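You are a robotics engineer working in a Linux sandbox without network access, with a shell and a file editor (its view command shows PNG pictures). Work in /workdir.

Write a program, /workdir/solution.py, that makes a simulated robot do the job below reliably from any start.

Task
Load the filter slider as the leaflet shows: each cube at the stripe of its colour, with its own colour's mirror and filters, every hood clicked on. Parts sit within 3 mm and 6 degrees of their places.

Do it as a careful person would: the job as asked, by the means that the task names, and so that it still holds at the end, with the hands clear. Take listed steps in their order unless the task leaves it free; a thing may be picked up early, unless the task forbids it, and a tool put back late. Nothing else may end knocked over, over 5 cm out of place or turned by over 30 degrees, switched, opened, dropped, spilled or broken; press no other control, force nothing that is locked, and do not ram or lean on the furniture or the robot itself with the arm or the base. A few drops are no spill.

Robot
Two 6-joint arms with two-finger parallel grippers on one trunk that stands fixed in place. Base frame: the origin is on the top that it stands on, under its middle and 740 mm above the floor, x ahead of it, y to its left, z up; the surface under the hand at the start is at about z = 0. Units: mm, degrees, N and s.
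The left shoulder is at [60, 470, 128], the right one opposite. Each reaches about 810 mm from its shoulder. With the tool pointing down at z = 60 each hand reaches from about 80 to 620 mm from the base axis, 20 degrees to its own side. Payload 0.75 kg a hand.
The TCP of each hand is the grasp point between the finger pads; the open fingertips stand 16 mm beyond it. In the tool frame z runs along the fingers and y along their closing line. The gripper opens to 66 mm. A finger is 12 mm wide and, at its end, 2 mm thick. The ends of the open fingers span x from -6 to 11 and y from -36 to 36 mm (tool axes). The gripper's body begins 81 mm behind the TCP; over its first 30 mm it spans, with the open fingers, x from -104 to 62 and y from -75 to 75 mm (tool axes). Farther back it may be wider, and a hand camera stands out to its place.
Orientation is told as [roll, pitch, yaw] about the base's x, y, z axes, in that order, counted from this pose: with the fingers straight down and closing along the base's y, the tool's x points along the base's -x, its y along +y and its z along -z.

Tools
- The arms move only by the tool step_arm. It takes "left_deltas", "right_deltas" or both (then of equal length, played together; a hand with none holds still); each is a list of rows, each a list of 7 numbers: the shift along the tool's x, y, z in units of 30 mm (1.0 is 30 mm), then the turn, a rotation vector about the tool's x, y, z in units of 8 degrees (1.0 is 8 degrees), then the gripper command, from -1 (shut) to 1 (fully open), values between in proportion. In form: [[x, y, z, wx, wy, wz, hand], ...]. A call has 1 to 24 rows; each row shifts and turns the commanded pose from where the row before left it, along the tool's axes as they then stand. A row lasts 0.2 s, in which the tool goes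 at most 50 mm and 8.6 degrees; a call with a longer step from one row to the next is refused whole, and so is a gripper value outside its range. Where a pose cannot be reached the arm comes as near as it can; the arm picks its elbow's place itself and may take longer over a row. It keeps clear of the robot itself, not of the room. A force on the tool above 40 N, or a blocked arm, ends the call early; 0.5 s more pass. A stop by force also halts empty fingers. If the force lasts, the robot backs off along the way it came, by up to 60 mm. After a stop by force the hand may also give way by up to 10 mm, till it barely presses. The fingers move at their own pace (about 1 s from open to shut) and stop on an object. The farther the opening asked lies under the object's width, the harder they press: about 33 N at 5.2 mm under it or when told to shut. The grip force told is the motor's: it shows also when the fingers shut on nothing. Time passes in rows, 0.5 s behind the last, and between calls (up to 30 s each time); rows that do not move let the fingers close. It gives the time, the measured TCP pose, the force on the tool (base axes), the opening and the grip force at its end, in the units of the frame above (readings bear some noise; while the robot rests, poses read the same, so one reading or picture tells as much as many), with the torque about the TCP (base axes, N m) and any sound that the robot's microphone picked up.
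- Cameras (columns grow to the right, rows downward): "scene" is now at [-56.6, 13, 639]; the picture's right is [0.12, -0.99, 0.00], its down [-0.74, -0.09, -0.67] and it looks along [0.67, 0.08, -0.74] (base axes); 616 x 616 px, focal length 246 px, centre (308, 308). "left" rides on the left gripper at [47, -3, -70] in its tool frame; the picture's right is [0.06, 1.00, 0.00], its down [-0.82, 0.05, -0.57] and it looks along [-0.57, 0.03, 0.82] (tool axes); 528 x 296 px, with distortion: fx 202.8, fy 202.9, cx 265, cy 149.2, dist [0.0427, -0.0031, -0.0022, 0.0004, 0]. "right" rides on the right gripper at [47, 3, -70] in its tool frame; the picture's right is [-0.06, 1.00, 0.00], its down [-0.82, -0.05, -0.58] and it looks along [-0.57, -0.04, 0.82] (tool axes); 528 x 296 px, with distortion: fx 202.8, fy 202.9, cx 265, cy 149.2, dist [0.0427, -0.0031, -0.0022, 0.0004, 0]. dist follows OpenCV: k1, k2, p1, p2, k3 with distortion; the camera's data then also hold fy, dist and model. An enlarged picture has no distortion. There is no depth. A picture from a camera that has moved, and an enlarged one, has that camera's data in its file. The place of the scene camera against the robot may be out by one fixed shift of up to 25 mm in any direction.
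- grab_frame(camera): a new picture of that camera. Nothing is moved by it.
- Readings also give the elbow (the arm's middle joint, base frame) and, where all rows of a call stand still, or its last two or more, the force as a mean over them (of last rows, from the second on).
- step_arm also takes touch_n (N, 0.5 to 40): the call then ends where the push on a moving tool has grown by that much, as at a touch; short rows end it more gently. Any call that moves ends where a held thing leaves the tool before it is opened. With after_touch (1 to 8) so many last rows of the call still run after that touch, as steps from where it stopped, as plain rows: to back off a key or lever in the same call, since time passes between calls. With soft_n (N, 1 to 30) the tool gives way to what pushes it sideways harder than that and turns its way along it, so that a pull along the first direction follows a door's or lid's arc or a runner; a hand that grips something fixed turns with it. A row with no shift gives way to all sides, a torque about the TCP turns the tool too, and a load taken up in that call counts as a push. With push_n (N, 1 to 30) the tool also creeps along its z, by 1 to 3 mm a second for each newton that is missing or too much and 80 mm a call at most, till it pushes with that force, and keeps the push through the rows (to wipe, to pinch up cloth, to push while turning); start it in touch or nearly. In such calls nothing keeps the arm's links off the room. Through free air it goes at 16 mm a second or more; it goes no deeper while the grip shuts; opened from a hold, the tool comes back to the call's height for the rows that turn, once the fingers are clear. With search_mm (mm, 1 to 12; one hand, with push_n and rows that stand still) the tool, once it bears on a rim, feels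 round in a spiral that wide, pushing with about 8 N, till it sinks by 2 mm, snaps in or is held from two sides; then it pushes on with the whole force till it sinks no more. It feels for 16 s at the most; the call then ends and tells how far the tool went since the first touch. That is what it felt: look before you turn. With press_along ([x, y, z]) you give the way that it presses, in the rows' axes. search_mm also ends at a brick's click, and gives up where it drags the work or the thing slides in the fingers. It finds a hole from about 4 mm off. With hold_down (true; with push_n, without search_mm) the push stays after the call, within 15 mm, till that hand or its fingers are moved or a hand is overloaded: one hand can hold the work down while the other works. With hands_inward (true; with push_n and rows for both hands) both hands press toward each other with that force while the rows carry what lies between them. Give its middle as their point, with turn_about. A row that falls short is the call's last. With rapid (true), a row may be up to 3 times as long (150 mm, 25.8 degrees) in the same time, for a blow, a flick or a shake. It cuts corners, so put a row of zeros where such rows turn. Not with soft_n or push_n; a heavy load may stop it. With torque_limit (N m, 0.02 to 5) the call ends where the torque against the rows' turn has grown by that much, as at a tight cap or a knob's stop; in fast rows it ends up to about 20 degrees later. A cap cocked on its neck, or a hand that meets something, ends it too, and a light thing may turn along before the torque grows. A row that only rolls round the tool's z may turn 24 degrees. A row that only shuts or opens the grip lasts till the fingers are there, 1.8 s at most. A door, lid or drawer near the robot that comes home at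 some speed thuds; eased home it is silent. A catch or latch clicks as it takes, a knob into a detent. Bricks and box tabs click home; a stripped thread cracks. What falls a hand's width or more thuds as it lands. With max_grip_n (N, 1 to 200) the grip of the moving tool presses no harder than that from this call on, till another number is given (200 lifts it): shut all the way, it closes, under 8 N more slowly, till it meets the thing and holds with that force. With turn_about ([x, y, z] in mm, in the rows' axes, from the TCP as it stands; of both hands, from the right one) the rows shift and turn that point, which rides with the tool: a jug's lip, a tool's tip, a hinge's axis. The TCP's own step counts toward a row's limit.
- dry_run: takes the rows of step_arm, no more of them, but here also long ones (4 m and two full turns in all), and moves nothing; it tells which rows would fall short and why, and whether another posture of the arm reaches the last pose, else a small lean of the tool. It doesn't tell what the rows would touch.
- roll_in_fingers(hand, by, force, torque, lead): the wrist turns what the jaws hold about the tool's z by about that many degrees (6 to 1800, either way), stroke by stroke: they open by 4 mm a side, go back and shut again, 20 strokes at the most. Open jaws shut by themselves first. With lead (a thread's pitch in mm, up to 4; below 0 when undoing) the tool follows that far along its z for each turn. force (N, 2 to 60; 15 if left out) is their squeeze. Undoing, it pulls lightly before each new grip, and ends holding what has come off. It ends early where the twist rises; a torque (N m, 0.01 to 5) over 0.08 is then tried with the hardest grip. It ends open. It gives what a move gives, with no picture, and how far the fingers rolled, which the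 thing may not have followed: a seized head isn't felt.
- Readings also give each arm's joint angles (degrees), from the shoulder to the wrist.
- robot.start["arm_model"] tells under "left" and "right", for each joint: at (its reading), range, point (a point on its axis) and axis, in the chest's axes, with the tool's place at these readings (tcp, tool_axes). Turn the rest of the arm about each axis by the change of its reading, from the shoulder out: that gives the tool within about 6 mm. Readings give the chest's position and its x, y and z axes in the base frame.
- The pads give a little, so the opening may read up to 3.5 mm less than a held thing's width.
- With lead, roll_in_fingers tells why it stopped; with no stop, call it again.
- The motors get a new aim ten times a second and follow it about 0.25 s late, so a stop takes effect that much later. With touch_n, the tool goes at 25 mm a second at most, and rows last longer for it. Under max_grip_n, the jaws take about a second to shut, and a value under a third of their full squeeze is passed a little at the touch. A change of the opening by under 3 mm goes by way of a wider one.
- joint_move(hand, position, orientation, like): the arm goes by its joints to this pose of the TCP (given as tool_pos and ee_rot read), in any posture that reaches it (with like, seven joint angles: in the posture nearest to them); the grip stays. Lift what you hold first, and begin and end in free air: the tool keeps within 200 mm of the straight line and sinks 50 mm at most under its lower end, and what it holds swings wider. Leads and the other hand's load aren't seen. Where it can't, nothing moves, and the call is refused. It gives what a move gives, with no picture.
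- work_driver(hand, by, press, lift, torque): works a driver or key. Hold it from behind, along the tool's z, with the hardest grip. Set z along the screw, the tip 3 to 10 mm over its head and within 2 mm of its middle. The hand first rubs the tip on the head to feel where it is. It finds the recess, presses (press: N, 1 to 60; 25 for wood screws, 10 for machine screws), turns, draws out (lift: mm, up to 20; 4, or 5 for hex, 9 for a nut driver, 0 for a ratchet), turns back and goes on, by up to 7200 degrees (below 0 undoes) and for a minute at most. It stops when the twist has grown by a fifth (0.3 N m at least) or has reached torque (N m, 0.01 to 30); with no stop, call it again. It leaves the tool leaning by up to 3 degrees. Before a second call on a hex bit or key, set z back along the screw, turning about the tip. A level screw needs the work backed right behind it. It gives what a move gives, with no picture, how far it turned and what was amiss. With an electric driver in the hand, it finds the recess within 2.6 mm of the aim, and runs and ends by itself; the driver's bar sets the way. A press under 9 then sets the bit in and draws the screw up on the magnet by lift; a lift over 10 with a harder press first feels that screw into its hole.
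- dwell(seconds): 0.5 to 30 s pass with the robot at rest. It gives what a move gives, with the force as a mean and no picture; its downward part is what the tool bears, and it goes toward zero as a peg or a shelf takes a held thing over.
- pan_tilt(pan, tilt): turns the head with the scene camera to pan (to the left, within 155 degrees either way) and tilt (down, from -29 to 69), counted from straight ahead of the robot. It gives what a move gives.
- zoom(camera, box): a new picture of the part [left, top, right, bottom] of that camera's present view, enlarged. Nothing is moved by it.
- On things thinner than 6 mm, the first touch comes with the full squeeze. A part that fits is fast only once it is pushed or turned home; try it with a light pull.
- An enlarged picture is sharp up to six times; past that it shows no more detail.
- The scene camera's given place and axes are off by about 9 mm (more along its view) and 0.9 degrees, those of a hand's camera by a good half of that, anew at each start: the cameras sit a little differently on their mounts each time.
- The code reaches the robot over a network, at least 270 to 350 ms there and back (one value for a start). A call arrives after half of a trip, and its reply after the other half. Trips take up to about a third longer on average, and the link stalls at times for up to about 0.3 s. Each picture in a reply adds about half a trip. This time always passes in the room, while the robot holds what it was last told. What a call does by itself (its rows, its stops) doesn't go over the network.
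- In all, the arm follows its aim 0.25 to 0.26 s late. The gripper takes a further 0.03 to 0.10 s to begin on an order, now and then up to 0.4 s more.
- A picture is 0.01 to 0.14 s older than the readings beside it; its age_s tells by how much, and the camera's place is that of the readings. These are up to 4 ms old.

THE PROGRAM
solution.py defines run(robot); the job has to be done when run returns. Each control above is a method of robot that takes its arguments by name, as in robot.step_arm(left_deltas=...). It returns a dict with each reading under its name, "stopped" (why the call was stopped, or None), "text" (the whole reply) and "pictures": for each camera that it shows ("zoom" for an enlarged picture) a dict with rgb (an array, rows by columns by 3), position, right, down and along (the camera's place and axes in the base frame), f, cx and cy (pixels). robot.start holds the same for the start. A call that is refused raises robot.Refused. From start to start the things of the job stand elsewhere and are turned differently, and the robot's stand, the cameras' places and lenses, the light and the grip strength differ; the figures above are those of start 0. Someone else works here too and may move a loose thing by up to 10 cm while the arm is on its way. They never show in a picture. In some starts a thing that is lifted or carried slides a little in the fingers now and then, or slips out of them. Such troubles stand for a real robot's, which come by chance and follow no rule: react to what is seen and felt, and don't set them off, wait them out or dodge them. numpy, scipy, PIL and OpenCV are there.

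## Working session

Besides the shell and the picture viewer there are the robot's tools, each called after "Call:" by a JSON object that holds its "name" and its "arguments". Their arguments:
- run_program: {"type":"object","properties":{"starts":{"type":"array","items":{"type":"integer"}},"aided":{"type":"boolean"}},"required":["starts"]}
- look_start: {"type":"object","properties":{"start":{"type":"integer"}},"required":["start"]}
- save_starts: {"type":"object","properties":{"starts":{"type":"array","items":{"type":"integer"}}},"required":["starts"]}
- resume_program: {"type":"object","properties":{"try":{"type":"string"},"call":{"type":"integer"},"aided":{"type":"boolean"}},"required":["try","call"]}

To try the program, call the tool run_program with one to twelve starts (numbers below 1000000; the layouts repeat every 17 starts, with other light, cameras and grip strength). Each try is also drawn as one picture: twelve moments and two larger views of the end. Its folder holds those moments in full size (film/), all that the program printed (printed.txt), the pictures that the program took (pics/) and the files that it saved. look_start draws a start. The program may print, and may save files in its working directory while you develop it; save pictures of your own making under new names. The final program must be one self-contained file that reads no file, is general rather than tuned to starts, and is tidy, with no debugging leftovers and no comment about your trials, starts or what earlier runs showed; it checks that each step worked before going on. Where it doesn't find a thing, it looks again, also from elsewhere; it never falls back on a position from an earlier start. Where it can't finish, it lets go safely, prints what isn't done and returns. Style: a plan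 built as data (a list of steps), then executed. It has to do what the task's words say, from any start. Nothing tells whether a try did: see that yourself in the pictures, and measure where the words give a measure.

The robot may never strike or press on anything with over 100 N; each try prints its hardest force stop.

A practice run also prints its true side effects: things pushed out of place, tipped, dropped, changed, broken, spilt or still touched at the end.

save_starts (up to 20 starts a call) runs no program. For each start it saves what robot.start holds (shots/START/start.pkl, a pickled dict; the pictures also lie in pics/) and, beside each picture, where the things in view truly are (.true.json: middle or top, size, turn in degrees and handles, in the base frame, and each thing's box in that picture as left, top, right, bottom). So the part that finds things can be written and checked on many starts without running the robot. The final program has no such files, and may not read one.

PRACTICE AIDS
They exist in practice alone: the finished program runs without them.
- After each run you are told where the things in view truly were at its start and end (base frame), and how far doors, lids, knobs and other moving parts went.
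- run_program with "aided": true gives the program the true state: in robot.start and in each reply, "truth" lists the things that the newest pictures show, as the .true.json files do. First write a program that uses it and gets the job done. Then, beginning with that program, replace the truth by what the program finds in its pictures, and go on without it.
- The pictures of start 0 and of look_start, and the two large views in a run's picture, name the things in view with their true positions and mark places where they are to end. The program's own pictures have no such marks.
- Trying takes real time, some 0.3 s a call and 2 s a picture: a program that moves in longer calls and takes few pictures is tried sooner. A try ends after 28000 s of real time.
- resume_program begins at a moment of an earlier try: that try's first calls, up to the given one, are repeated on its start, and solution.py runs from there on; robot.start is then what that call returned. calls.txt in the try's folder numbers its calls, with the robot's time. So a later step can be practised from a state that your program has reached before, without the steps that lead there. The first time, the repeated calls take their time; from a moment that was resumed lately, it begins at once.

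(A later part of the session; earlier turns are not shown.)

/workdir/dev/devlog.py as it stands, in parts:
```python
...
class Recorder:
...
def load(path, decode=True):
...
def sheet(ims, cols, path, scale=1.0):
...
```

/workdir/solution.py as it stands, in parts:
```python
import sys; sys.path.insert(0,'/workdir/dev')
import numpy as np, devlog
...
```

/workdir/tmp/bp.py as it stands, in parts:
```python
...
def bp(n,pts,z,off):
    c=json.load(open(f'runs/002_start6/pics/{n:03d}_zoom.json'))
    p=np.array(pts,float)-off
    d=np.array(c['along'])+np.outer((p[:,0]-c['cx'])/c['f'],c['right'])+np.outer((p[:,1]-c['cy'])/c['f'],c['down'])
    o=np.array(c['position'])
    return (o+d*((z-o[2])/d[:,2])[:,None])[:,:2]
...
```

View /workdir/tmp/a.png

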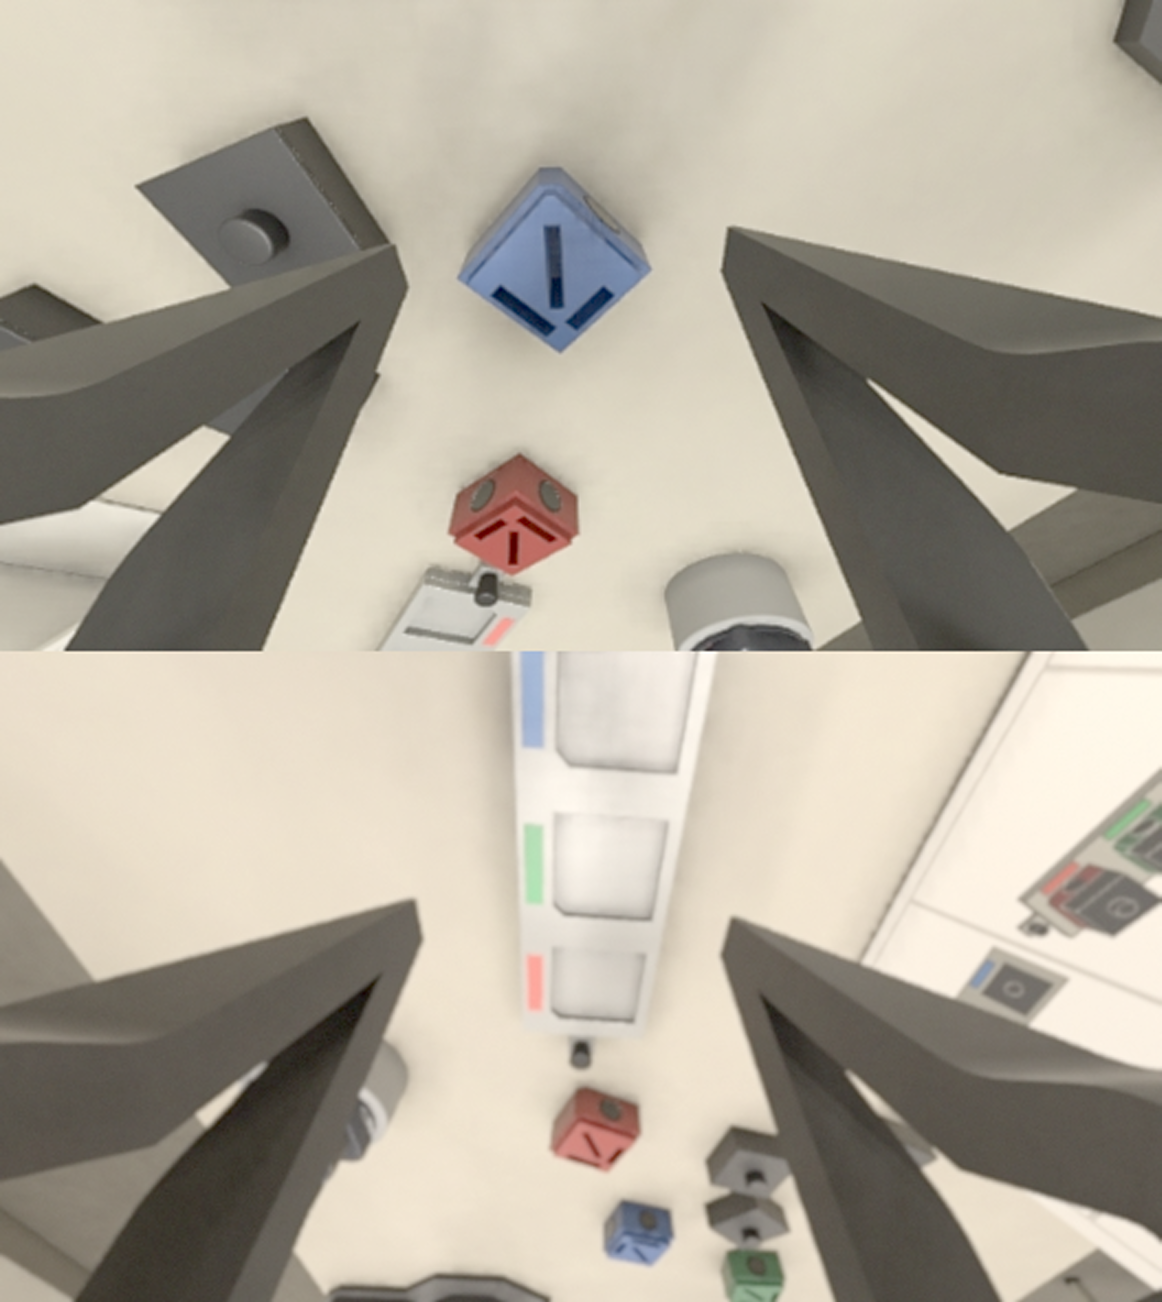

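```bash
mkdir -p /workdir/src && cd /workdir && cat > src/a_base.py <<'E'
"""Loads the filter slider as its leaflet shows: cubes, mirrors, narrow filters, wide filters, hoods.

The arms are soft and their readings are degrees off, so every grip and every insertion is steered by
the hand camera: edge models of the held part and of its seat are fitted to the same picture.
Lengths are in mm; a pose is a 4 x 4 matrix; a twist is (shift, rotation vector in radians).
"""
import itertools
from collections import namedtuple

import cv2
import numpy as np
from scipy.spatial import ConvexHull
from scipy.spatial.transform import Rotation

DEG = np.pi / 180


class Trouble(Exception):
    """A step did not work out; the text says what was seen or felt."""


# ---------------------------------------------------------------- poses

def pose(pos=(0, 0, 0), rot=None):
    out = np.eye(4)
    out[:3, 3] = pos
    if rot is not None:
        out[:3, :3] = rot
    return out


def shift(x=0.0, y=0.0, z=0.0):
    return pose((x, y, z))


def turn(axis, degrees):
    return pose(rot=Rotation.from_euler(axis, degrees, degrees=True).as_matrix())


def flat(x, y, yaw, z=0.0):
    return shift(x, y, z) @ turn('z', yaw)


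def inv(t):
    return pose(-t[:3, :3].T @ t[:3, 3], t[:3, :3].T)


def exp(twist):
    return pose(twist[:3], Rotation.from_rotvec(twist[3:]).as_matrix())


def log(t):
    return np.r_[t[:3, 3], Rotation.from_matrix(t[:3, :3]).as_rotvec()]


def apply(t, points):
    return np.asarray(points, float) @ t[:3, :3].T + t[:3, 3]


def yaw_of(t):
    return np.arctan2(t[1, 0], t[0, 0]) / DEG


def lean_of(t):
    return np.arccos(np.clip(t[2, 2], -1, 1)) / DEG


def wrap(degrees, period=360.0):
    return (degrees + period / 2) % period - period / 2


def norm(v):
    return float(np.linalg.norm(v))


def spread(x, y, z, rx, ry, rz):
    """Standard deviations of a twist, given in mm and degrees."""
    return np.array([x, y, z, rx * DEG, ry * DEG, rz * DEG])
E
cat > src/c_fit.py <<'E'
# ---------------------------------------------------------------- fitting shapes to pictures

class Picture:
    """An undistorted picture; `eye` is the camera's pose in the frame in which bodies are fitted."""

    def __init__(self, data, eye=None):
        self.rgb = data['rgb']
        self.f = float(data['f'])
        self.centre = np.array([data['cx'], data['cy']], float) - 0.5
        self.told = pose(data['position'], Rotation.from_matrix(
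            np.column_stack([data['right'], data['down'], data['along']])).as_matrix())
        self.eye = np.eye(4) if eye is None else eye
        self.size = np.array(self.rgb.shape[1::-1])
        self._blurred = {}

    def blurred(self, sigma):
        if sigma not in self._blurred:
            self._blurred[sigma] = cv2.GaussianBlur(self.rgb.astype(np.float32), (0, 0), sigma)
        return self._blurred[sigma]

    def project(self, local):
        return self.centre + self.f * local[..., :2] / np.maximum(local[..., 2:], 1.0)

    def pixels(self, points):
        return self.project(apply(inv(self.eye), points))

    def inside(self, uv, margin=0.0):
        return ((uv >= margin) & (uv <= self.size - 1 - margin)).all(-1)

    def on_plane(self, uv, frame, z):
        """Where the rays through pixels meet the level z of `frame`, in that frame."""
        eye = inv(frame) @ self.eye
        uv = np.atleast_2d(uv)
        rays = np.c_[(uv - self.centre) / self.f, np.ones(len(uv))] @ eye[:3, :3].T
        return eye[:3, 3] + rays * ((z - eye[2, 3]) / np.minimum(rays[:, 2], -1e-6))[:, None]


class Body:
    """A shape whose pose relative to its parent is sought near `guess`, within `sigma`."""

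    def __init__(self, shape, guess, sigma=None, parent=None, matched=True, margin=0.8):
        self.shape, self.guess, self.sigma, self.parent = shape, guess, sigma, parent
        self.matched = matched and shape is not None
        self.margin = margin
        self.local = guess.copy()
        self.seen = self.found = 0.0

    @property
    def pose(self):
        return self.local if self.parent is None else self.parent.pose @ self.local

    @property
    def share(self):
        """The part of its visible edges that the picture confirms."""
        return self.found / max(self.seen, 1.0)

    def chain(self):
        return [self] + (self.parent.chain() if self.parent else [])


def hidden(points, eye, bodies, owner=None):
    """Which points are covered, seen from `eye`, by the solids of the bodies."""
    out = np.zeros(len(points), bool)
    for body in bodies:
        if body.shape is None:
            continue
        back = inv(body.pose)
        start, ends = apply(back, eye), apply(back, points)
        grown = -0.12 if body is owner else body.margin
        for planes in body.shape.solids:
            at_eye = planes[:, :3] @ start + planes[:, 3] - grown
            slope = ends @ planes[:, :3].T + planes[:, 3] - grown - at_eye
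            cross = -at_eye / np.where(np.abs(slope) < 1e-9, 1e-9, slope)
            enter = np.where(slope < 0, cross, 0.0).max(1)
            leave = np.where(slope >= 0, cross, 1.0).min(1)
            out |= np.maximum(enter, 0.0) < np.minimum(leave, 1.0)
    return out


def edge_samples(picture, body, bodies, where=None):
    """The visible edge points of a body: index, place in the camera, pixel, normal and dark side."""
    shape = body.shape
    where = body.pose if where is None else where
    to_camera = inv(picture.eye) @ where
    local = apply(to_camera, shape.points)
    uv = picture.project(local)
    index = np.flatnonzero((local[:, 2] > 20) & picture.inside(uv, 3))
    kept, body.local = body.local, (where if body.parent is None else inv(body.parent.pose) @ where)
    index = index[~hidden(apply(where, shape.points[index]), picture.eye[:3, 3], bodies, body)]
    body.local = kept
    local, uv = local[index], uv[index]
    along = picture.project(local + shape.tangents[index] @ to_camera[:3, :3].T) - uv
    length = np.linalg.norm(along, axis=1)
    normal = along[:, ::-1] * (1, -1) / np.maximum(length, 1e-6)[:, None]
    inward = picture.project(local + shape.darker[index] @ to_camera[:3, :3].T) - uv
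    side = np.sign((inward * normal).sum(1)) * shape.darker[index].any(1)
    keep = length * local[:, 2] / picture.f > 0.12
    return index[keep], local[keep], uv[keep], normal[keep], side[keep]


def edge_strength(slope, level, side):
    """Contrast of colour slopes; where a side is given, only a fall in brightness toward it counts."""
    plain = np.sqrt((slope ** 2).mean(-1))
    signed = np.maximum(-slope.mean(-1) * side, 0.0)
    return np.where(side == 0, plain, signed) / (level + 25.0)


def seek_edges(picture, uv, normal, side, reach):
    """Offset along each normal to the likeliest edge within `reach` pixels, and trust in it."""
    step = 1.0 if reach <= 10 else 2.0 if reach <= 22 else 4.0
    half = int(np.ceil(max(reach, 2.5) / step))
    offsets = np.arange(-half - 2, half + 3) * step
    image = picture.blurred(0.7 * step)
    line = uv[:, None] + offsets[:, None] * normal[:, None]
    across = normal[:, None, ::-1] * (1, -1)
    profile = sum(cv2.remap(image, (line + k * step * across).astype(np.float32), None, cv2.INTER_LINEAR,
                            borderMode=cv2.BORDER_REPLICATE) for k in (-1.5, 0.0, 1.5)) / 3
    level = profile.mean((1, 2))[:, None]
    strength = edge_strength((profile[:, 2:] - profile[:, :-2]) / 2, level, side[:, None])
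    left, mid, right = strength[:, :-2], strength[:, 1:-1], strength[:, 2:]
    peak = (mid >= left) & (mid > right) & (mid > 0.012)
    trust = mid / (mid + 0.035)
    score = peak * trust * np.exp(-0.5 * (offsets[2:-2] / (0.6 * half * step)) ** 2)
    rows, best = np.arange(len(uv)), score.argmax(1)
    left, mid, right = left[rows, best], mid[rows, best], right[rows, best]
    fine = 0.5 * (left - right) / np.minimum(left - 2 * mid + right, -1e-9)
    return offsets[2:-2][best] + step * np.clip(fine, -0.5, 0.5), trust[rows, best] * peak[rows, best]


def match(pictures, bodies, free, reach):
    """Edge residuals in pixels, their derivatives by the free bodies' twists, weights and scales."""
    blocks = []
    for body in bodies:
        body.seen = body.found = 0.0
        for picture in pictures if body.matched else ():
            index, local, uv, normal, side = edge_samples(picture, body, bodies)
            if not len(index):
                continue
            per_mm = picture.f / np.median(local[:, 2])
            offset, trust = seek_edges(picture, uv, normal, side, reach * per_mm)
            pull = np.c_[normal, -(normal * local[:, :2]).sum(1) / local[:, 2]] * (picture.f / local[:, 2:])
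            jacobian = np.zeros((len(index), 6 * len(free)))
            for link in body.chain():
                if link in free:
                    frame = inv(picture.eye) @ link.pose
                    force = pull @ frame[:3, :3]
                    k = 6 * free.index(link)
                    jacobian[:, k:k + 6] = np.c_[force, np.cross(apply(inv(frame), local), force)]
            weight = body.shape.weights[index]
            body.seen += weight.sum()
            body.found += weight[(trust > 0.25) & (np.abs(offset) < max(1.1, 0.25 * per_mm))].sum()
            blocks.append((offset, jacobian, trust * weight, np.full(len(index), max(0.6, 0.3 * reach * per_mm))))
    return [np.concatenate(column) for column in zip(*blocks)] if blocks else None


def fit(pictures, bodies, reaches=(3.0, 2.0, 1.2, 0.7, 0.5, 0.4)):
    """Moves the bodies onto the pictures' edges, looking for them within shrinking reaches (mm)."""
    free = [body for body in bodies if body.sigma is not None]
    prior = np.concatenate([body.sigma for body in free]) ** -2.0
    for reach in reaches:
        found = match(pictures, bodies, free, reach)
        if found is None:
            return
        offset, jacobian, weight, scale = found
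        drift = np.concatenate([log(inv(body.guess) @ body.local) for body in free])
        step = np.zeros(len(prior))
        for softness in (2.0, 1.4, 1.0, 1.0):
            robust = weight / (1 + ((offset - jacobian @ step) / (softness * scale)) ** 2) ** 2 / (2 * scale) ** 2
            normal = jacobian.T @ (jacobian * robust[:, None]) + np.diag(prior)
            step = np.linalg.solve(normal, jacobian.T @ (robust * offset) - prior * drift)
        for k, body in enumerate(free):
            body.local = body.local @ exp(step[6 * k:6 * k + 6])
    match(pictures, bodies, [], reaches[-1])


def response_maps(picture, tolerance):
    """For 16 directions, how clear an edge lies within `tolerance` pixels: signed maps, then plain ones."""
    scale = min(1.0, 1.5 / tolerance)
    image = cv2.resize(picture.blurred(0.7), None, fx=scale, fy=scale, interpolation=cv2.INTER_AREA)
    dx, dy = (cv2.Sobel(image, cv2.CV_32F, *order) / 8 for order in ((1, 0), (0, 1)))
    level = cv2.blur(image.mean(2), (5, 5))
    whole = np.sqrt((dx ** 2 + dy ** 2).mean(2)) / (level + 25.0) + 1e-6
    maps = []
    for side, k in itertools.product((1, 0), range(16)):
        strength = edge_strength(dx * np.cos(k * np.pi / 8) + dy * np.sin(k * np.pi / 8), level, np.array(side))
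        value = (strength / (strength + 0.05) * (strength / whole) ** 6).astype(np.float32)
        maps.append(0.7 * cv2.dilate(value, np.ones((3, 3), np.uint8)) + 0.3 * value)
    return np.array(maps), scale


def sweep(picture, body, bodies, radius, yaws, step, count=4):
    """The best few poses of a body among those shifted and turned in its own plane."""
    start = body.pose
    per_mm = picture.f / max(apply(inv(picture.eye), start[:3, 3])[2], 30.0)
    maps, scale = response_maps(picture, max(0.6 * step * per_mm, 1.0))
    ticks = np.arange(-int(radius / step), int(radius / step) + 1) * step
    grid = np.array([(x, y, 0.0) for x in ticks for y in ticks if np.hypot(x, y) <= radius + step / 2])
    moves = grid @ (inv(picture.eye) @ start)[:3, :3].T
    rated = []
    for yaw in yaws:
        index, local, uv, normal, side = edge_samples(picture, body, bodies, start @ turn('z', yaw))
        if len(index) < 12:
            continue
        some = slice(None, None, max(1, len(index) // 130))
        facing = normal[some] * np.where(side[some] == 0, 1, side[some])[:, None]
        layer = np.rint(np.arctan2(facing[:, 1], facing[:, 0]) * 8 / np.pi).astype(int) % 16 + 16 * (side[some] == 0)
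        at = np.rint((picture.project(local[some] + moves[:, None]) + 0.5) * scale - 0.5).astype(int)
        within = ((at >= 0) & (at < maps.shape[:0:-1])).all(-1)
        at *= within[..., None]
        weight = body.shape.weights[index[some]]
        score = (maps[layer, at[..., 1], at[..., 0]] * within) @ weight / weight.sum()
        rated += [(score[k], grid[k], yaw) for k in np.argsort(-score)[:12]]
    best = []
    for _, offset, yaw in sorted(rated, key=lambda item: -item[0]):
        if len(best) < count and all(norm(offset - o) > 2.2 * step or abs(wrap(yaw - y)) > 15 for o, y in best):
            best.append((offset, yaw))
    return [flat(offset[0], offset[1], yaw) for offset, yaw in best]


def locate(pictures, body, bodies, radius, yaws, step=2.0, count=4):
    """Searches for a body round its guess and leaves all bodies at the best fit."""
    before, guess, best = [other.local for other in bodies], body.guess, None
    origin = body.local
    for move in sweep(pictures[0], body, bodies, radius, yaws, step, count):
        for other, local in zip(bodies, before):
            other.local = local
        body.guess = body.local = origin @ move
        fit(pictures, bodies, (1.5 * step, step, 0.6 * step, 0.9, 0.6, 0.4))
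        merit = sum(other.found - 0.3 * other.seen for other in bodies if body in other.chain())
        if best is None or merit > best[0]:
            best = (merit, body.guess, [(other.local, other.seen, other.found) for other in bodies])
    body.guess = guess if best is None else best[1]
    for other, state in zip(bodies, best[2] if best else [(local, 0.0, 0.0) for local in before]):
        other.local, other.seen, other.found = state
E
cat > dev/pm.py <<'E'
"""parametric shapes for measuring"""
import sys; sys.path.insert(0,'/workdir/dev')
exec(open('/workdir/src/a_base.py').read())
class Shape:
    def __init__(self, step): self.step=step; self.rows=[]; self.solids=[]; self.names=[]
    def line(self,a,b,darker=(0,0,0),weight=1.0,n=None,name=''):
        a,b=np.array(a,float),np.array(b,float); L=norm(b-a)
        n=COUNTS.setdefault((id_[0],len(self.names)),max(1,int((L-1.5)/self.step)))
        self.names.append(name)
        for s in (np.arange(n)+0.5)/n:
            s=(0.75+s*(L-1.5))/L
            self.rows.append(np.r_[a+s*(b-a),(b-a)/L,darker,weight,len(self.names)-1])
    def ring(self,poly,z,dark=False,weight=1.0,name=''):
        P=np.c_[poly,np.full(len(poly),z)]; c=P.mean(0)
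        for k,(a,b) in enumerate(zip(P,np.roll(P,-1,0))):
            t=(b-a)/norm(b-a); d=c-a-t*((c-a)@t)
            self.line(a,b,d/norm(d)*dark,weight,name=name+str(k))
    def posts(self,poly,z0,z1,weight=1.0,name=''):
        for k,p in enumerate(poly): self.line((*p,z0),(*p,z1),weight=weight,name=name+str(k))
    def solid(self,poly,z0,z1):
        P=np.r_[np.c_[poly,np.full(len(poly),z0)],np.c_[poly,np.full(len(poly),z1)]]
        self.solids.append(np.unique(ConvexHull(P).equations.round(6),axis=0))
    def done(self):
        r=np.array(self.rows) if self.rows else np.zeros((0,11)); self.points,self.tangents,self.darker,self.weights,self.edge=r[:,:3],r[:,3:6],r[:,6:9],r[:,9],r[:,10].astype(int); return self
COUNTS={}; id_=[None]
exec(open('/workdir/src/c_fit.py').read())
def rect(w,h,x=0,y=0,yaw=0): return apply(flat(x,y,yaw),[(-w/2,-h/2,0),(w/2,-h/2,0),(w/2,h/2,0),(-w/2,h/2,0)])[:,:2]
def keyed(w,c,x=0,y=0): h=w/2; return np.array([(-h,-h),(h-c,-h),(h,c-h),(h,h),(-h,h)])+(x,y)
def cube(p):
    id_[0]='cube'; s=Shape(1.5)
    body,top=keyed(56,p['c']),keyed(p['tw'],p['tc'])
    s.solid(body,p['zb'],p['zs']); s.solid(top,p['zs'],36)
    s.ring(body,p['zs'],name='body'); s.ring(top,36,name='top'); s.posts(body,p['zb']+1,p['zs'],name='post'); s.ring(body,p['zb'],weight=.3,name='foot')
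    s.ring(top,p['zs'],weight=.3,name='step')
    s.ring(rect(p['wl'],p['wt'],0,p['wy']),36,True,name='wide'); s.ring(rect(p['nt'],p['nl'],p['nx'],0),36,True,name='narrow'); s.ring(rect(p['ml'],p['mt'],p['mx'],-p['mx'],-45),36,True,name='mirror')
    return s.done()
def hood(p):
    id_[0]='hood'; s=Shape(1.5); b=rect(56,56)
    s.solid(b,0,p['h']); a=np.arange(16)*np.pi/8; k=np.c_[np.cos(a),np.sin(a)]
    s.solid(k*p['r'],p['h'],37); s.ring(b,p['h'],name='top'); s.ring(b,0,True,name='foot'); s.posts(b,0,p['h'],name='post'); s.ring(k*p['r'],p['kz'],weight=.5,name='knob')
    return s.done()
def slider(p):
    id_[0]='slider'; s=Shape(2.5); b=rect(p['L'],84); H=p['H']
    s.solid(b,0,H); s.ring(b,H,name='out'); s.posts(b,0,H,name='post'); s.ring(b,0,weight=.3,name='foot')
    for i in (-1,0,1):
        s.ring(keyed(p['pw'],p['pc'],i*p['pitch'],p['py']),H,True,name='pocket')
        s.ring(rect(p['sl'],p['sw'],i*p['pitch'],p['sy']),H+p['sz'],name='stripe')
    return s.done()
def optic(p,w,t,key):
    id_[0]=key; s=Shape(1.0); b=rect(w,t); tab=rect(p['tw'],p['tt'+key]); h=p['h']
    s.solid(b,0,h); s.solid(tab,h,44); s.ring(b,h,name='sh'); s.ring(tab,44,name='tab'); s.posts(b,14,h,name='post'); s.posts(tab,h,44,name='tpost')
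    return s.done()
def draw(pic,bodies,scale=2):
    im=cv2.resize(pic.rgb,None,fx=scale,fy=scale,interpolation=cv2.INTER_CUBIC)
    for b in bodies:
        if not b.matched: continue
        i,l,uv,n,side=edge_samples(pic,b,bodies)
        if not len(i): continue
        off,tr=seek_edges(pic,uv,n,side,3)
        for p,o,t in zip(uv,off,tr):
            cv2.circle(im,tuple(np.rint(((p+.5)*scale-.5)*16).astype(int)),14,(255,255,0) if t>.25 and abs(o)<1.1 else (255,0,255),-1,cv2.LINE_AA,4)
    return im
def bundle(make,p,keys,views,iters=6):
    """views: list of (pic, bodies, body). joint fit of the shape's numbers and poses"""
    for it in range(iters):
        sh=make(p); D=[(make(dict(p,**{k:p[k]+.01})).points-sh.points)/.01 for k in keys]
        N=np.eye(len(keys))*.05; g=np.zeros(len(keys)); res=[]
        for pic,bodies,b in views:
            b.shape=sh; fit([pic],bodies,(1.0,.6,.5))
            i,l,uv,n,side=edge_samples(pic,b,bodies); per=pic.f/np.median(l[:,2])
            off,tr=seek_edges(pic,uv,n,side,(1.5 if it<iters/2 else .7)*per)
            pull=np.c_[n,-(n*l[:,:2]).sum(1)/l[:,2]]*(pic.f/l[:,2:]); F=pull@(inv(pic.eye)@b.pose)[:3,:3]
            Jp=np.c_[F,np.cross(sh.points[i],F)]; Js=np.column_stack([(F*d[i]).sum(1) for d in D])
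            w=tr*sh.weights[i]/(1+(off/(2.5 if it<iters/2 else .8))**2)**2
            A=Jp.T@(Jp*w[:,None])+1e-6*np.eye(6); B=Jp.T@(Js*w[:,None])
            N+=Js.T@(Js*w[:,None])-B.T@np.linalg.solve(A,B); g+=Js.T@(w*off)-B.T@np.linalg.solve(A,Jp.T@(w*off)); res+=list(off[tr>.25])
        d=np.linalg.solve(N,g)
        for k,x in zip(keys,d): p[k]+=x
    print({k:'%.2f+-%.2f'%(p[k],s) for k,s in zip(keys,np.sqrt(np.diag(np.linalg.inv(N)))*.5)}, 'mad px',np.median(np.abs(res)))
E
cat > tmp/meas.py <<'E'
exec(open('/workdir/dev/pm.py').read()); import devlog,time,pickle
np.set_printoptions(precision=2,suppress=True,linewidth=200)
L=devlog.load('runs/004_start6/log.pkl')
V=[]
for i,(n,k,r) in enumerate(L):
    if n=='note': V.append((k['data'],L[i-1][2],L[i+2][2]['pictures']['zoom']))
def fingers():
    s=Shape(1)
    for sg in (1,-1):
        P=np.array([(-8,31,19),(13,31,19),(-8,38,19),(13,38,19),(-16,31,-45),(22,31,-45),(-16,75,-45),(22,75,-45)])*(1,sg,1)
        s.solids.append(np.unique(ConvexHull(P).equations.round(6),axis=0))
    return s.done()
def tool(rd,h): return pose(rd[h+'_tool_pos'],Rotation.from_euler('xyz',rd[h+'_ee_rot'],degrees=True).as_matrix()@np.diag([-1,1,-1.]))
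P=dict(cube=dict(c=6,tw=49.5,tc=2,zb=2,zs=30,wl=30,wt=7,wy=18.5,nt=7,nl=23,nx=-18.5,ml=35,mt=6,mx=3.7),hood=dict(h=25,r=8,kz=36.5),slider=dict(L=240,H=12,pw=57,pc=6,pitch=78,py=6.5,sl=44,sw=9.5,sy=-33,sz=0))
M=dict(cube=cube,hood=hood,slider=slider)
G=dict(cube=flat(253,-207,-16),hood=flat(338,-81,77),slider=flat(190,166,-91)@shift(-13))
ims=[]; out=[]
for kind in M:
    views=[]
    for d,rd,z in V:
        if d[0]!=kind: continue
        pic=Picture(z); pic.eye=pic.told
        b=Body(M[kind](P[kind]),G[kind],spread(20,20,10,5,5,8)); f=Body(fingers(),tool(rd,d[1]),matched=False)
        t0=time.time(); locate([pic],b,[b,f],30,np.arange(-9,10,3),2.5,6); fit([pic],[b,f])
        views.append((pic,[b,f],b)); out.append((kind,d[1],rd,pic,b))
    bundle(M[kind],P[kind],list(P[kind]),views,8)
    for pic,bs,b in views:
        e=log(inv(G[kind])@b.pose); print(kind,'%.2f'%b.share,e[:3],e[3:]/DEG); ims.append(draw(pic,bs,1.5))
devlog.sheet([ims[i] for i in (0,3,5,7,8,11,12,16,18,19)],2,'tmp/a.png')
pickle.dump([(k,h,{a:b for a,b in rd.items() if a!='pictures'},pic.told,inv(pic.told)@b.pose,G[k],b.share) for k,h,rd,pic,b in out],open('tmp/views.pkl','wb'))
E
time python3 tmp/meas.py
```

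```text
{'c': '5.97+-0.04', 'tw': '49.17+-0.02', 'tc': '1.92+-0.13', 'zb': '1.95+-0.08', 'zs': '29.89+-0.03', 'wl': '30.01+-0.07', 'wt': '6.89+-0.03', 'wy': '18.83+-0.02', 'nt': '7.03+-0.03', 'nl': '23.00+-0.07', 'nx': '-18.82+-0.02', 'ml': '34.91+-0.08', 'mt': '6.03+-0.02', 'mx': '3.52+-0.03'} mad px 0.18384387606905866
cube 0.95 [-9.04  8.41  3.78] [ 2.92  0.06 -1.18]
cube 0.95 [-3.07 10.21  5.04] [ 3.38 -0.18 -1.09]
cube 0.92 [-0.73 15.09  4.62] [ 3.2  -0.24 -1.18]
cube 0.80 [-12.84  10.86   2.97] [ 2.96  0.41 -1.06]
cube 0.92 [-11.92  15.87   2.32] [ 2.52  0.51 -1.09]
cube 0.97 [-12.94   5.62   5.03] [ 3.13  1.11 -0.55]
cube 0.96 [-19.33   7.26  -4.18] [ 2.32  1.4  -0.36]
cube 0.96 [9.84 6.31 6.46] [ 2.67 -1.14 -2.32]
{'h': '24.48+-0.07', 'r': '7.98+-0.12', 'kz': '35.72+-0.25'} mad px 0.06499960732188403
hood 0.99 [9.11 8.5  4.09] [ 1.41 -3.18 -0.65]
hood 0.99 [9.18 3.04 4.86] [-1.12 -1.94 -1.11]
hood 0.98 [11.94 11.93  3.15] [-0.01 -2.79 -0.66]
hood 0.98 [ 6.71 -1.07 10.06] [-0.29 -3.1  -1.34]
{'L': '240.61+-0.14', 'H': '14.18+-0.24', 'pw': '57.63+-0.03', 'pc': '6.49+-0.08', 'pitch': '78.24+-0.05', 'py': '5.89+-0.02', 'sl': '44.22+-0.07', 'sw': '10.09+-0.03', 'sy': '-33.26+-0.02', 'sz': '0.97+-0.06'} mad px 0.1343835003172381
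slider 1.00 [-0.88 14.44  0.74] [2.36 0.81 1.09]
slider 0.96 [-1.52  8.8  -2.59] [1.84 1.82 1.08]
slider 0.91 [-6.05  5.86 -3.35] [2.37 2.1  1.13]
slider 0.99 [ 0.14 12.11 -1.03] [2.11 1.12 1.06]
slider 0.97 [0.67 9.23 0.14] [2.12 1.   0.73]
slider 0.98 [ 1.89  3.81 -0.52] [1.89 1.44 0.64]
slider 0.92 [5.42 3.15 0.55] [1.03 0.38 0.1 ]
slider 0.92 [-3.54  4.19 -5.42] [1.57 2.03 0.65]
real	0m29.973s
user	0m29.173s
sys	0m0.669s
```

View /workdir/tmp/a.png

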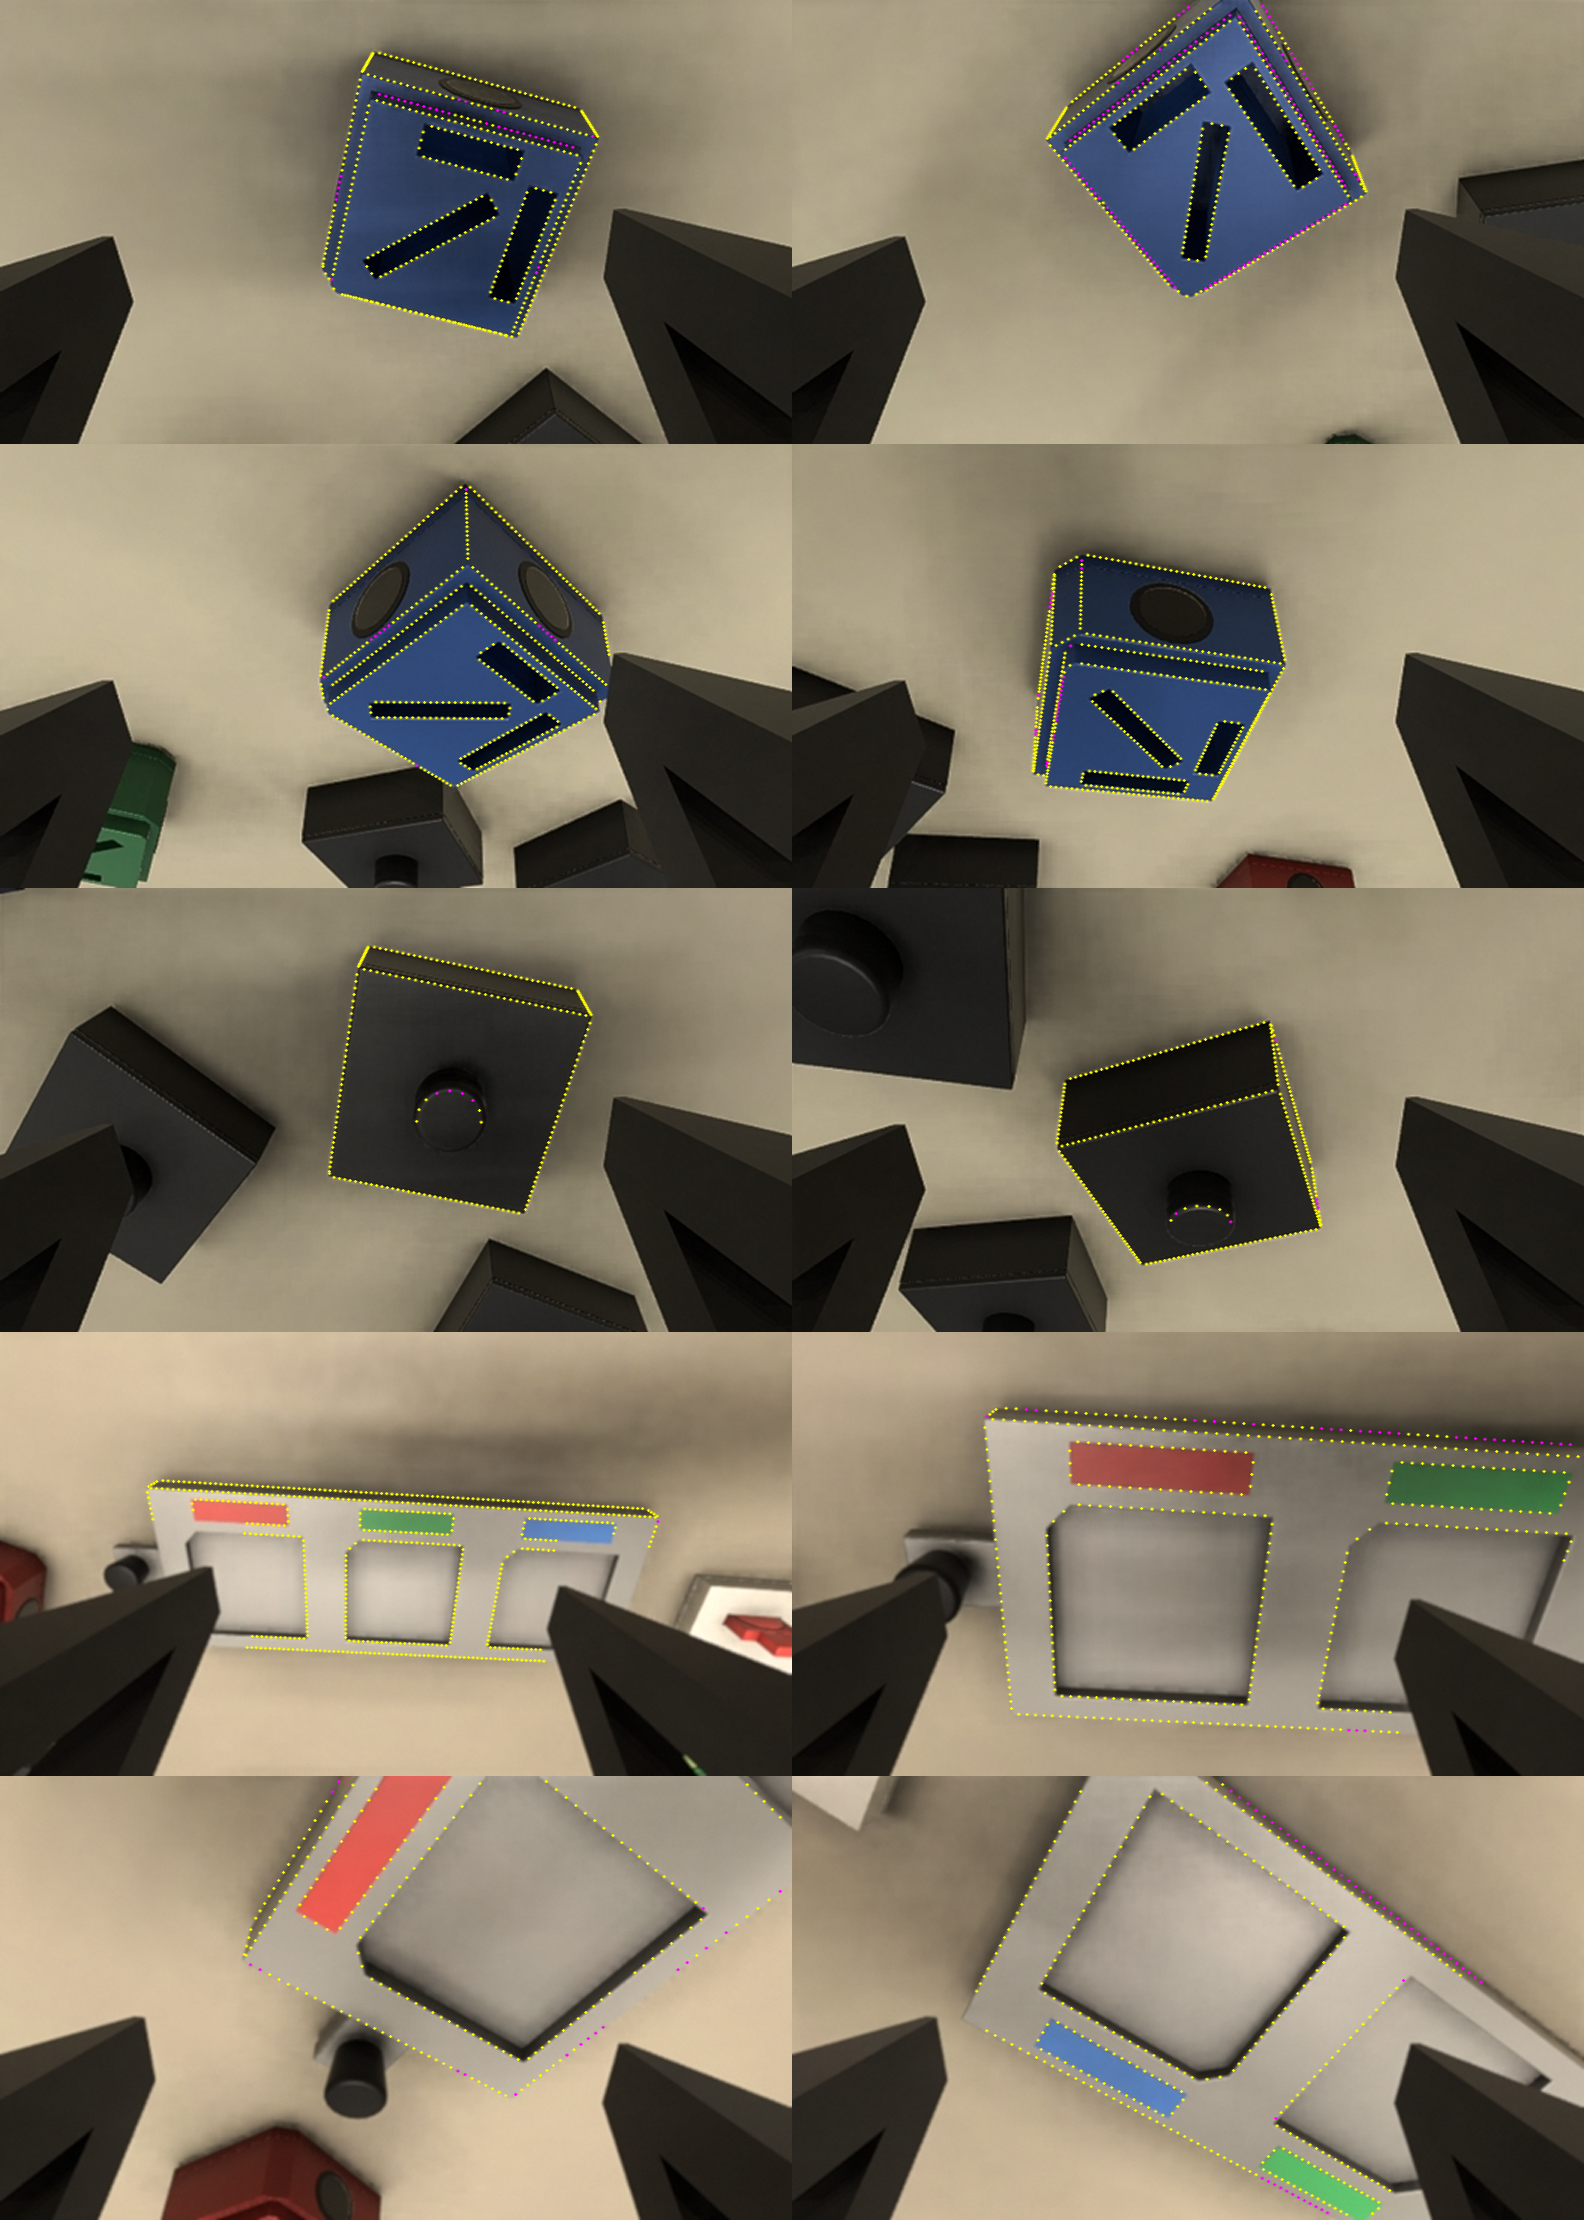

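```bash
cd /workdir; cat > solution.py <<'E'
import sys; sys.path.insert(0,'/workdir/dev')
import numpy as np, devlog
def run(robot):
    robot=devlog.Recorder(robot)
    robot.joint_move(hand='right',position=[300,-480,200],orientation=[0,0,20])
    robot.joint_move(hand='left',position=[330,520,200],orientation=[0,0,120])
    robot.joint_move(hand='right',position=[300,-540,170],orientation=[0,15,20])
    robot.joint_move(hand='left',position=[400,540,170],orientation=[0,15,40])
    for g in (1,0.2,-0.5,-1):
        robot.step_arm(left_deltas=[[0,0,0,0,0,0,g]]*3,right_deltas=[[0,0,0,0,0,0,g]]*3)
        r=robot.dwell(seconds=0.5)
        print(g,r['left_finger_gap'],r['right_finger_gap'],r['left_grasp_force'])
        for h in ('left','right'):
            robot.zoom(camera=h,box=[0,0,528,296])
            robot.zoom(camera=h,box=[155,80,375,203])
E
```

```text
(no output)
```

Call:
{"name": "run_program", "arguments": {"starts": [1,2,4,10]}}

```text
start 1: the program ran to its end; ended at 29 s after 28 calls; force stops 0; side effects: none; picture: runs/005_start1/film.png
truly, at the start (base frame, mm): filter slider middle [240.0, 130.0, 13.0], turned 176.0 degrees; filter cube middle [258.0, -187.0, 18.0], turned -172.0 degrees; mirror middle [156.0, 299.0, 27.0], turned -70.0 degrees; narrow filter middle [222.0, 259.0, 27.0], turned -70.0 degrees; wide filter middle [201.0, 316.0, 27.0], turned -70.0 degrees; filter cube middle [219.0, -343.0, 18.0], turned -53.0 degrees; mirror middle [267.0, 276.0, 27.0], turned -70.0 degrees; narrow filter middle [135.0, 355.0, 27.0], turned -70.0 degrees; wide filter middle [225.0, 388.0, 27.0], turned -70.0 degrees; filter cube middle [169.0, -17.0, 18.0], turned 17.0 degrees; mirror middle [180.0, 372.0,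 27.0], turned -70.0 degrees; narrow filter middle [246.0, 332.0, 27.0], turned -70.0 degrees; wide filter middle [177.0, 243.0, 27.0], turned -70.0 degrees; light hood middle [259.0, -58.0, 19.0], turned -1.0 degrees; light hood middle [459.0, -108.0, 19.0], turned -102.0 degrees; light hood middle [342.0, -321.0, 19.0], turned -112.0 degrees
truly, at the end (base frame, mm): filter slider middle [240.0, 130.0, 13.0], turned 176.0 degrees; filter cube middle [258.0, -187.0, 18.0], turned -172.0 degrees; mirror middle [156.0, 299.0, 27.0], turned -70.0 degrees; narrow filter middle [222.0, 259.0, 27.0], turned -70.0 degrees; wide filter middle [201.0, 316.0, 27.0], turned -70.0 degrees; filter cube middle [219.0, -343.0, 18.0], turned -53.0 degrees; mirror middle [267.0, 276.0, 27.0], turned -70.0 degrees; narrow filter middle [135.0, 355.0, 27.0], turned -70.0 degrees; wide filter middle [225.0, 388.0, 27.0], turned -70.0 degrees; filter cube middle [169.0, -17.0, 18.0], turned 17.0 degrees; mirror middle [180.0, 372.0, 27.0], turned -70.0 degrees; narrow filter middle [246.0, 332.0, 27.0], turned -70.0 degrees; wide filter middle [177.0, 243.0, 27.0], turned -70.0 degrees; light hood middle [259.0, -58.0, 19.0], turned -1.0 degrees; light hood middle [459.0, -108.0, 19.0], turned -102.0 degrees; light hood middle [342.0, -321.0, 19.0], turned -112.0 degrees
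1 65.9 66.2 0.1
0.2 39.8 39.8 0.0
-0.5 16.2 15.8 0.1
-1 0.1 0.0 25.9

start 2: the program ran to its end; ended at 28 s after 28 calls; force stops 0; side effects: none; picture: runs/005_start2/film.png
truly, at the start (base frame, mm): filter slider middle [252.0, 0.0, 13.0], turned -178.0 degrees; filter cube middle [229.0, -263.0, 18.0], turned 156.0 degrees; mirror middle [185.0, 298.0, 27.0], turned -82.0 degrees; narrow filter middle [241.0, 246.0, 27.0], turned -82.0 degrees; wide filter middle [233.0, 305.0, 27.0], turned -82.0 degrees; filter cube middle [214.0, -427.0, 18.0], turned -68.0 degrees; mirror middle [289.0, 252.0, 27.0], turned -82.0 degrees; narrow filter middle [177.0, 358.0, 27.0], turned -82.0 degrees; wide filter middle [272.0, 371.0, 27.0], turned -82.0 degrees; filter cube middle [126.0, -153.0, 18.0], turned -125.0 degrees; mirror middle [224.0, 364.0, 27.0], turned -82.0 degrees; narrow filter middle [280.0, 312.0, 27.0], turned -82.0 degrees; wide filter middle [194.0, 239.0, 27.0], turned -82.0 degrees; light hood middle [281.0, -172.0, 19.0], turned 4.0 degrees; light hood middle [351.0, -274.0, 19.0], turned -125.0 degrees; light hood middle [495.0, -340.0, 19.0], turned -88.0 degrees
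truly, at the end (base frame, mm): filter slider middle [252.0, 0.0, 13.0], turned -178.0 degrees; filter cube middle [229.0, -263.0, 18.0], turned 156.0 degrees; mirror middle [185.0, 298.0, 27.0], turned -82.0 degrees; narrow filter middle [241.0, 246.0, 27.0], turned -82.0 degrees; wide filter middle [233.0, 305.0, 27.0], turned -82.0 degrees; filter cube middle [214.0, -427.0, 18.0], turned -68.0 degrees; mirror middle [289.0, 252.0, 27.0], turned -82.0 degrees; narrow filter middle [177.0, 358.0, 27.0], turned -82.0 degrees; wide filter middle [272.0, 371.0, 27.0], turned -82.0 degrees; filter cube middle [126.0, -153.0, 18.0], turned -125.0 degrees; mirror middle [224.0, 364.0, 27.0], turned -82.0 degrees; narrow filter middle [280.0, 312.0, 27.0], turned -82.0 degrees; wide filter middle [194.0, 239.0, 27.0], turned -82.0 degrees; light hood middle [281.0, -172.0, 19.0], turned 4.0 degrees; light hood middle [351.0, -274.0, 19.0], turned -125.0 degrees; light hood middle [495.0, -340.0, 19.0], turned -88.0 degrees
1 66.0 65.7 0.0
0.2 40.2 40.1 0.1
-0.5 15.9 16.0 0.0
-1 0.2 0.0 26.3

start 4: the program ran to its end; ended at 28 s after 28 calls; force stops 0; side effects: none; picture: runs/005_start4/film.png
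truly, at the start (base frame, mm): filter slider middle [149.0, 115.0, 13.0], turned 99.0 degrees; filter cube middle [167.0, -105.0, 18.0], turned -35.0 degrees; mirror middle [292.0, 312.0, 27.0], turned -100.0 degrees; narrow filter middle [329.0, 244.0, 27.0], turned -100.0 degrees; wide filter middle [340.0, 303.0, 27.0], turned -100.0 degrees; filter cube middle [144.0, -308.0, 18.0], turned 25.0 degrees; mirror middle [376.0, 236.0, 27.0], turned -100.0 degrees; narrow filter middle [303.0, 371.0, 27.0], turned -100.0 degrees; wide filter middle [398.0, 354.0, 27.0], turned -100.0 degrees; filter cube middle [263.0, -127.0, 18.0], turned -159.0 degrees; mirror middle [350.0, 362.0, 27.0], turned -100.0 degrees; narrow filter middle [387.0, 295.0, 27.0], turned -100.0 degrees; wide filter middle [281.0, 253.0, 27.0], turned -100.0 degrees; light hood middle [338.0, 6.0, 19.0], turned 55.0 degrees; light hood middle [368.0, -120.0, 19.0], turned -72.0 degrees; light hood middle [410.0, -203.0, 19.0], turned -4.0 degrees
truly, at the end (base frame, mm): filter slider middle [149.0, 115.0, 13.0], turned 99.0 degrees; filter cube middle [167.0, -105.0, 18.0], turned -35.0 degrees; mirror middle [292.0, 312.0, 27.0], turned -100.0 degrees; narrow filter middle [329.0, 244.0, 27.0], turned -100.0 degrees; wide filter middle [340.0, 303.0, 27.0], turned -100.0 degrees; filter cube middle [144.0, -308.0, 18.0], turned 25.0 degrees; mirror middle [376.0, 236.0, 27.0], turned -100.0 degrees; narrow filter middle [303.0, 371.0, 27.0], turned -100.0 degrees; wide filter middle [398.0, 354.0, 27.0], turned -100.0 degrees; filter cube middle [263.0, -127.0, 18.0], turned -159.0 degrees; mirror middle [350.0, 362.0, 27.0], turned -100.0 degrees; narrow filter middle [387.0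, 295.0, 27.0], turned -100.0 degrees; wide filter middle [281.0, 253.0, 27.0], turned -100.0 degrees; light hood middle [338.0, 6.0, 19.0], turned 55.0 degrees; light hood middle [368.0, -120.0, 19.0], turned -72.0 degrees; light hood middle [410.0, -203.0, 19.0], turned -4.0 degrees
1 66.1 65.9 0.2
0.2 40.0 39.8 0.0
-0.5 16.9 17.1 0.0
-1 0.0 0.0 19.5

start 10: the program ran to its end; ended at 27 s after 28 calls; force stops 0; side effects: none; picture: runs/005_start10/film.png
truly, at the start (base frame, mm): filter slider middle [313.0, -6.0, 13.0], turned 84.0 degrees; filter cube middle [285.0, -294.0, 18.0], turned 15.0 degrees; mirror middle [261.0, 285.0, 27.0], turned -66.0 degrees; narrow filter middle [329.0, 250.0, 27.0], turned -66.0 degrees; wide filter middle [305.0, 305.0, 27.0], turned -66.0 degrees; filter cube middle [283.0, -406.0, 18.0], turned 70.0 degrees; mirror middle [373.0, 269.0, 27.0], turned -66.0 degrees; narrow filter middle [237.0, 340.0, 27.0], turned -66.0 degrees; wide filter middle [324.0, 379.0, 27.0], turned -66.0 degrees; filter cube middle [201.0, -84.0, 18.0], turned -162.0 degrees; mirror middle [281.0, 360.0, 27.0], turned -66.0 degrees; narrow filter middle [349.0, 324.0, 27.0], turned -66.0 degrees; wide filter middle [285.0, 230.0, 27.0], turned -66.0 degrees; light hood middle [292.0, -200.0, 19.0], turned 69.0 degrees; light hood middle [420.0, -330.0, 19.0], turned 53.0 degrees; light hood middle [409.0, -482.0, 19.0], turned 129.0 degrees
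truly, at the end (base frame, mm): filter slider middle [313.0, -6.0, 13.0], turned 84.0 degrees; filter cube middle [285.0, -294.0, 18.0], turned 15.0 degrees; mirror middle [261.0, 285.0, 27.0], turned -66.0 degrees; narrow filter middle [329.0, 250.0, 27.0], turned -66.0 degrees; wide filter middle [305.0, 305.0, 27.0], turned -66.0 degrees; filter cube middle [283.0, -406.0, 18.0], turned 70.0 degrees; mirror middle [373.0, 269.0, 27.0], turned -66.0 degrees; narrow filter middle [237.0, 340.0, 27.0], turned -66.0 degrees; wide filter middle [324.0, 379.0, 27.0], turned -66.0 degrees; filter cube middle [201.0, -84.0, 18.0], turned -162.0 degrees; mirror middle [281.0, 360.0, 27.0], turned -66.0 degrees; narrow filter middle [349.0, 324.0, 27.0], turned -66.0 degrees; wide filter middle [285.0, 230.0, 27.0], turned -66.0 degrees; light hood middle [292.0, -200.0, 19.0], turned 69.0 degrees; light hood middle [420.0, -330.0, 19.0], turned 53.0 degrees; light hood middle [409.0, -482.0, 19.0], turned 129.0 degrees
1 65.9 66.1 0.0
0.2 39.7 40.0 0.1
-0.5 16.2 16.9 0.0
-1 0.1 0.0 26.0
```

```bash
cd /workdir; ls runs; cat runs/*start10/printed.txt; ls -l --time-style=full-iso runs/00[5-8]*/{solution.py,log.pkl}; python3 -c "
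import sys,glob; sys.path.insert(0,'dev'); import devlog
L=devlog.load(glob.glob('runs/*start10/log.pkl')[0])
f=lambda i:(255*(i/255.)**0.5).astype('uint8')
z=[f(r['pictures']['zoom']['rgb']) for n,k,r in L if n=='zoom' and k['camera']=='right']
devlog.sheet(z,2,'tmp/a.png',1.5)
"
```

```text
002_start6
003_start6
004_start6
005_start1
005_start10
005_start2
005_start4
1 65.9 66.1 0.0
0.2 39.7 40.0 0.1
-0.5 16.2 16.9 0.0
-1 0.1 0.0 26.0
-rw-r--r-- 1 agent agent 3537957 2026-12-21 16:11:01.075181173 +0000 runs/005_start1/log.pkl
-rw-r--r-- 1 agent agent     817 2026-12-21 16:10:21.737468030 +0000 runs/005_start1/solution.py
-rw-r--r-- 1 agent agent 3530029 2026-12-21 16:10:59.639181123 +0000 runs/005_start10/log.pkl
-rw-r--r-- 1 agent agent     817 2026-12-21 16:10:22.236923195 +0000 runs/005_start10/solution.py
-rw-r--r-- 1 agent agent 3550948 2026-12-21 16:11:01.259181179 +0000 runs/005_start2/log.pkl
-rw-r--r-- 1 agent agent     817 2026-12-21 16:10:23.048341687 +0000 runs/005_start2/solution.py
-rw-r--r-- 1 agent agent 3640772 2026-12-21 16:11:03.047181240 +0000 runs/005_start4/log.pkl
-rw-r--r-- 1 agent agent     817 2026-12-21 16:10:25.196075104 +0000 runs/005_start4/solution.py
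```

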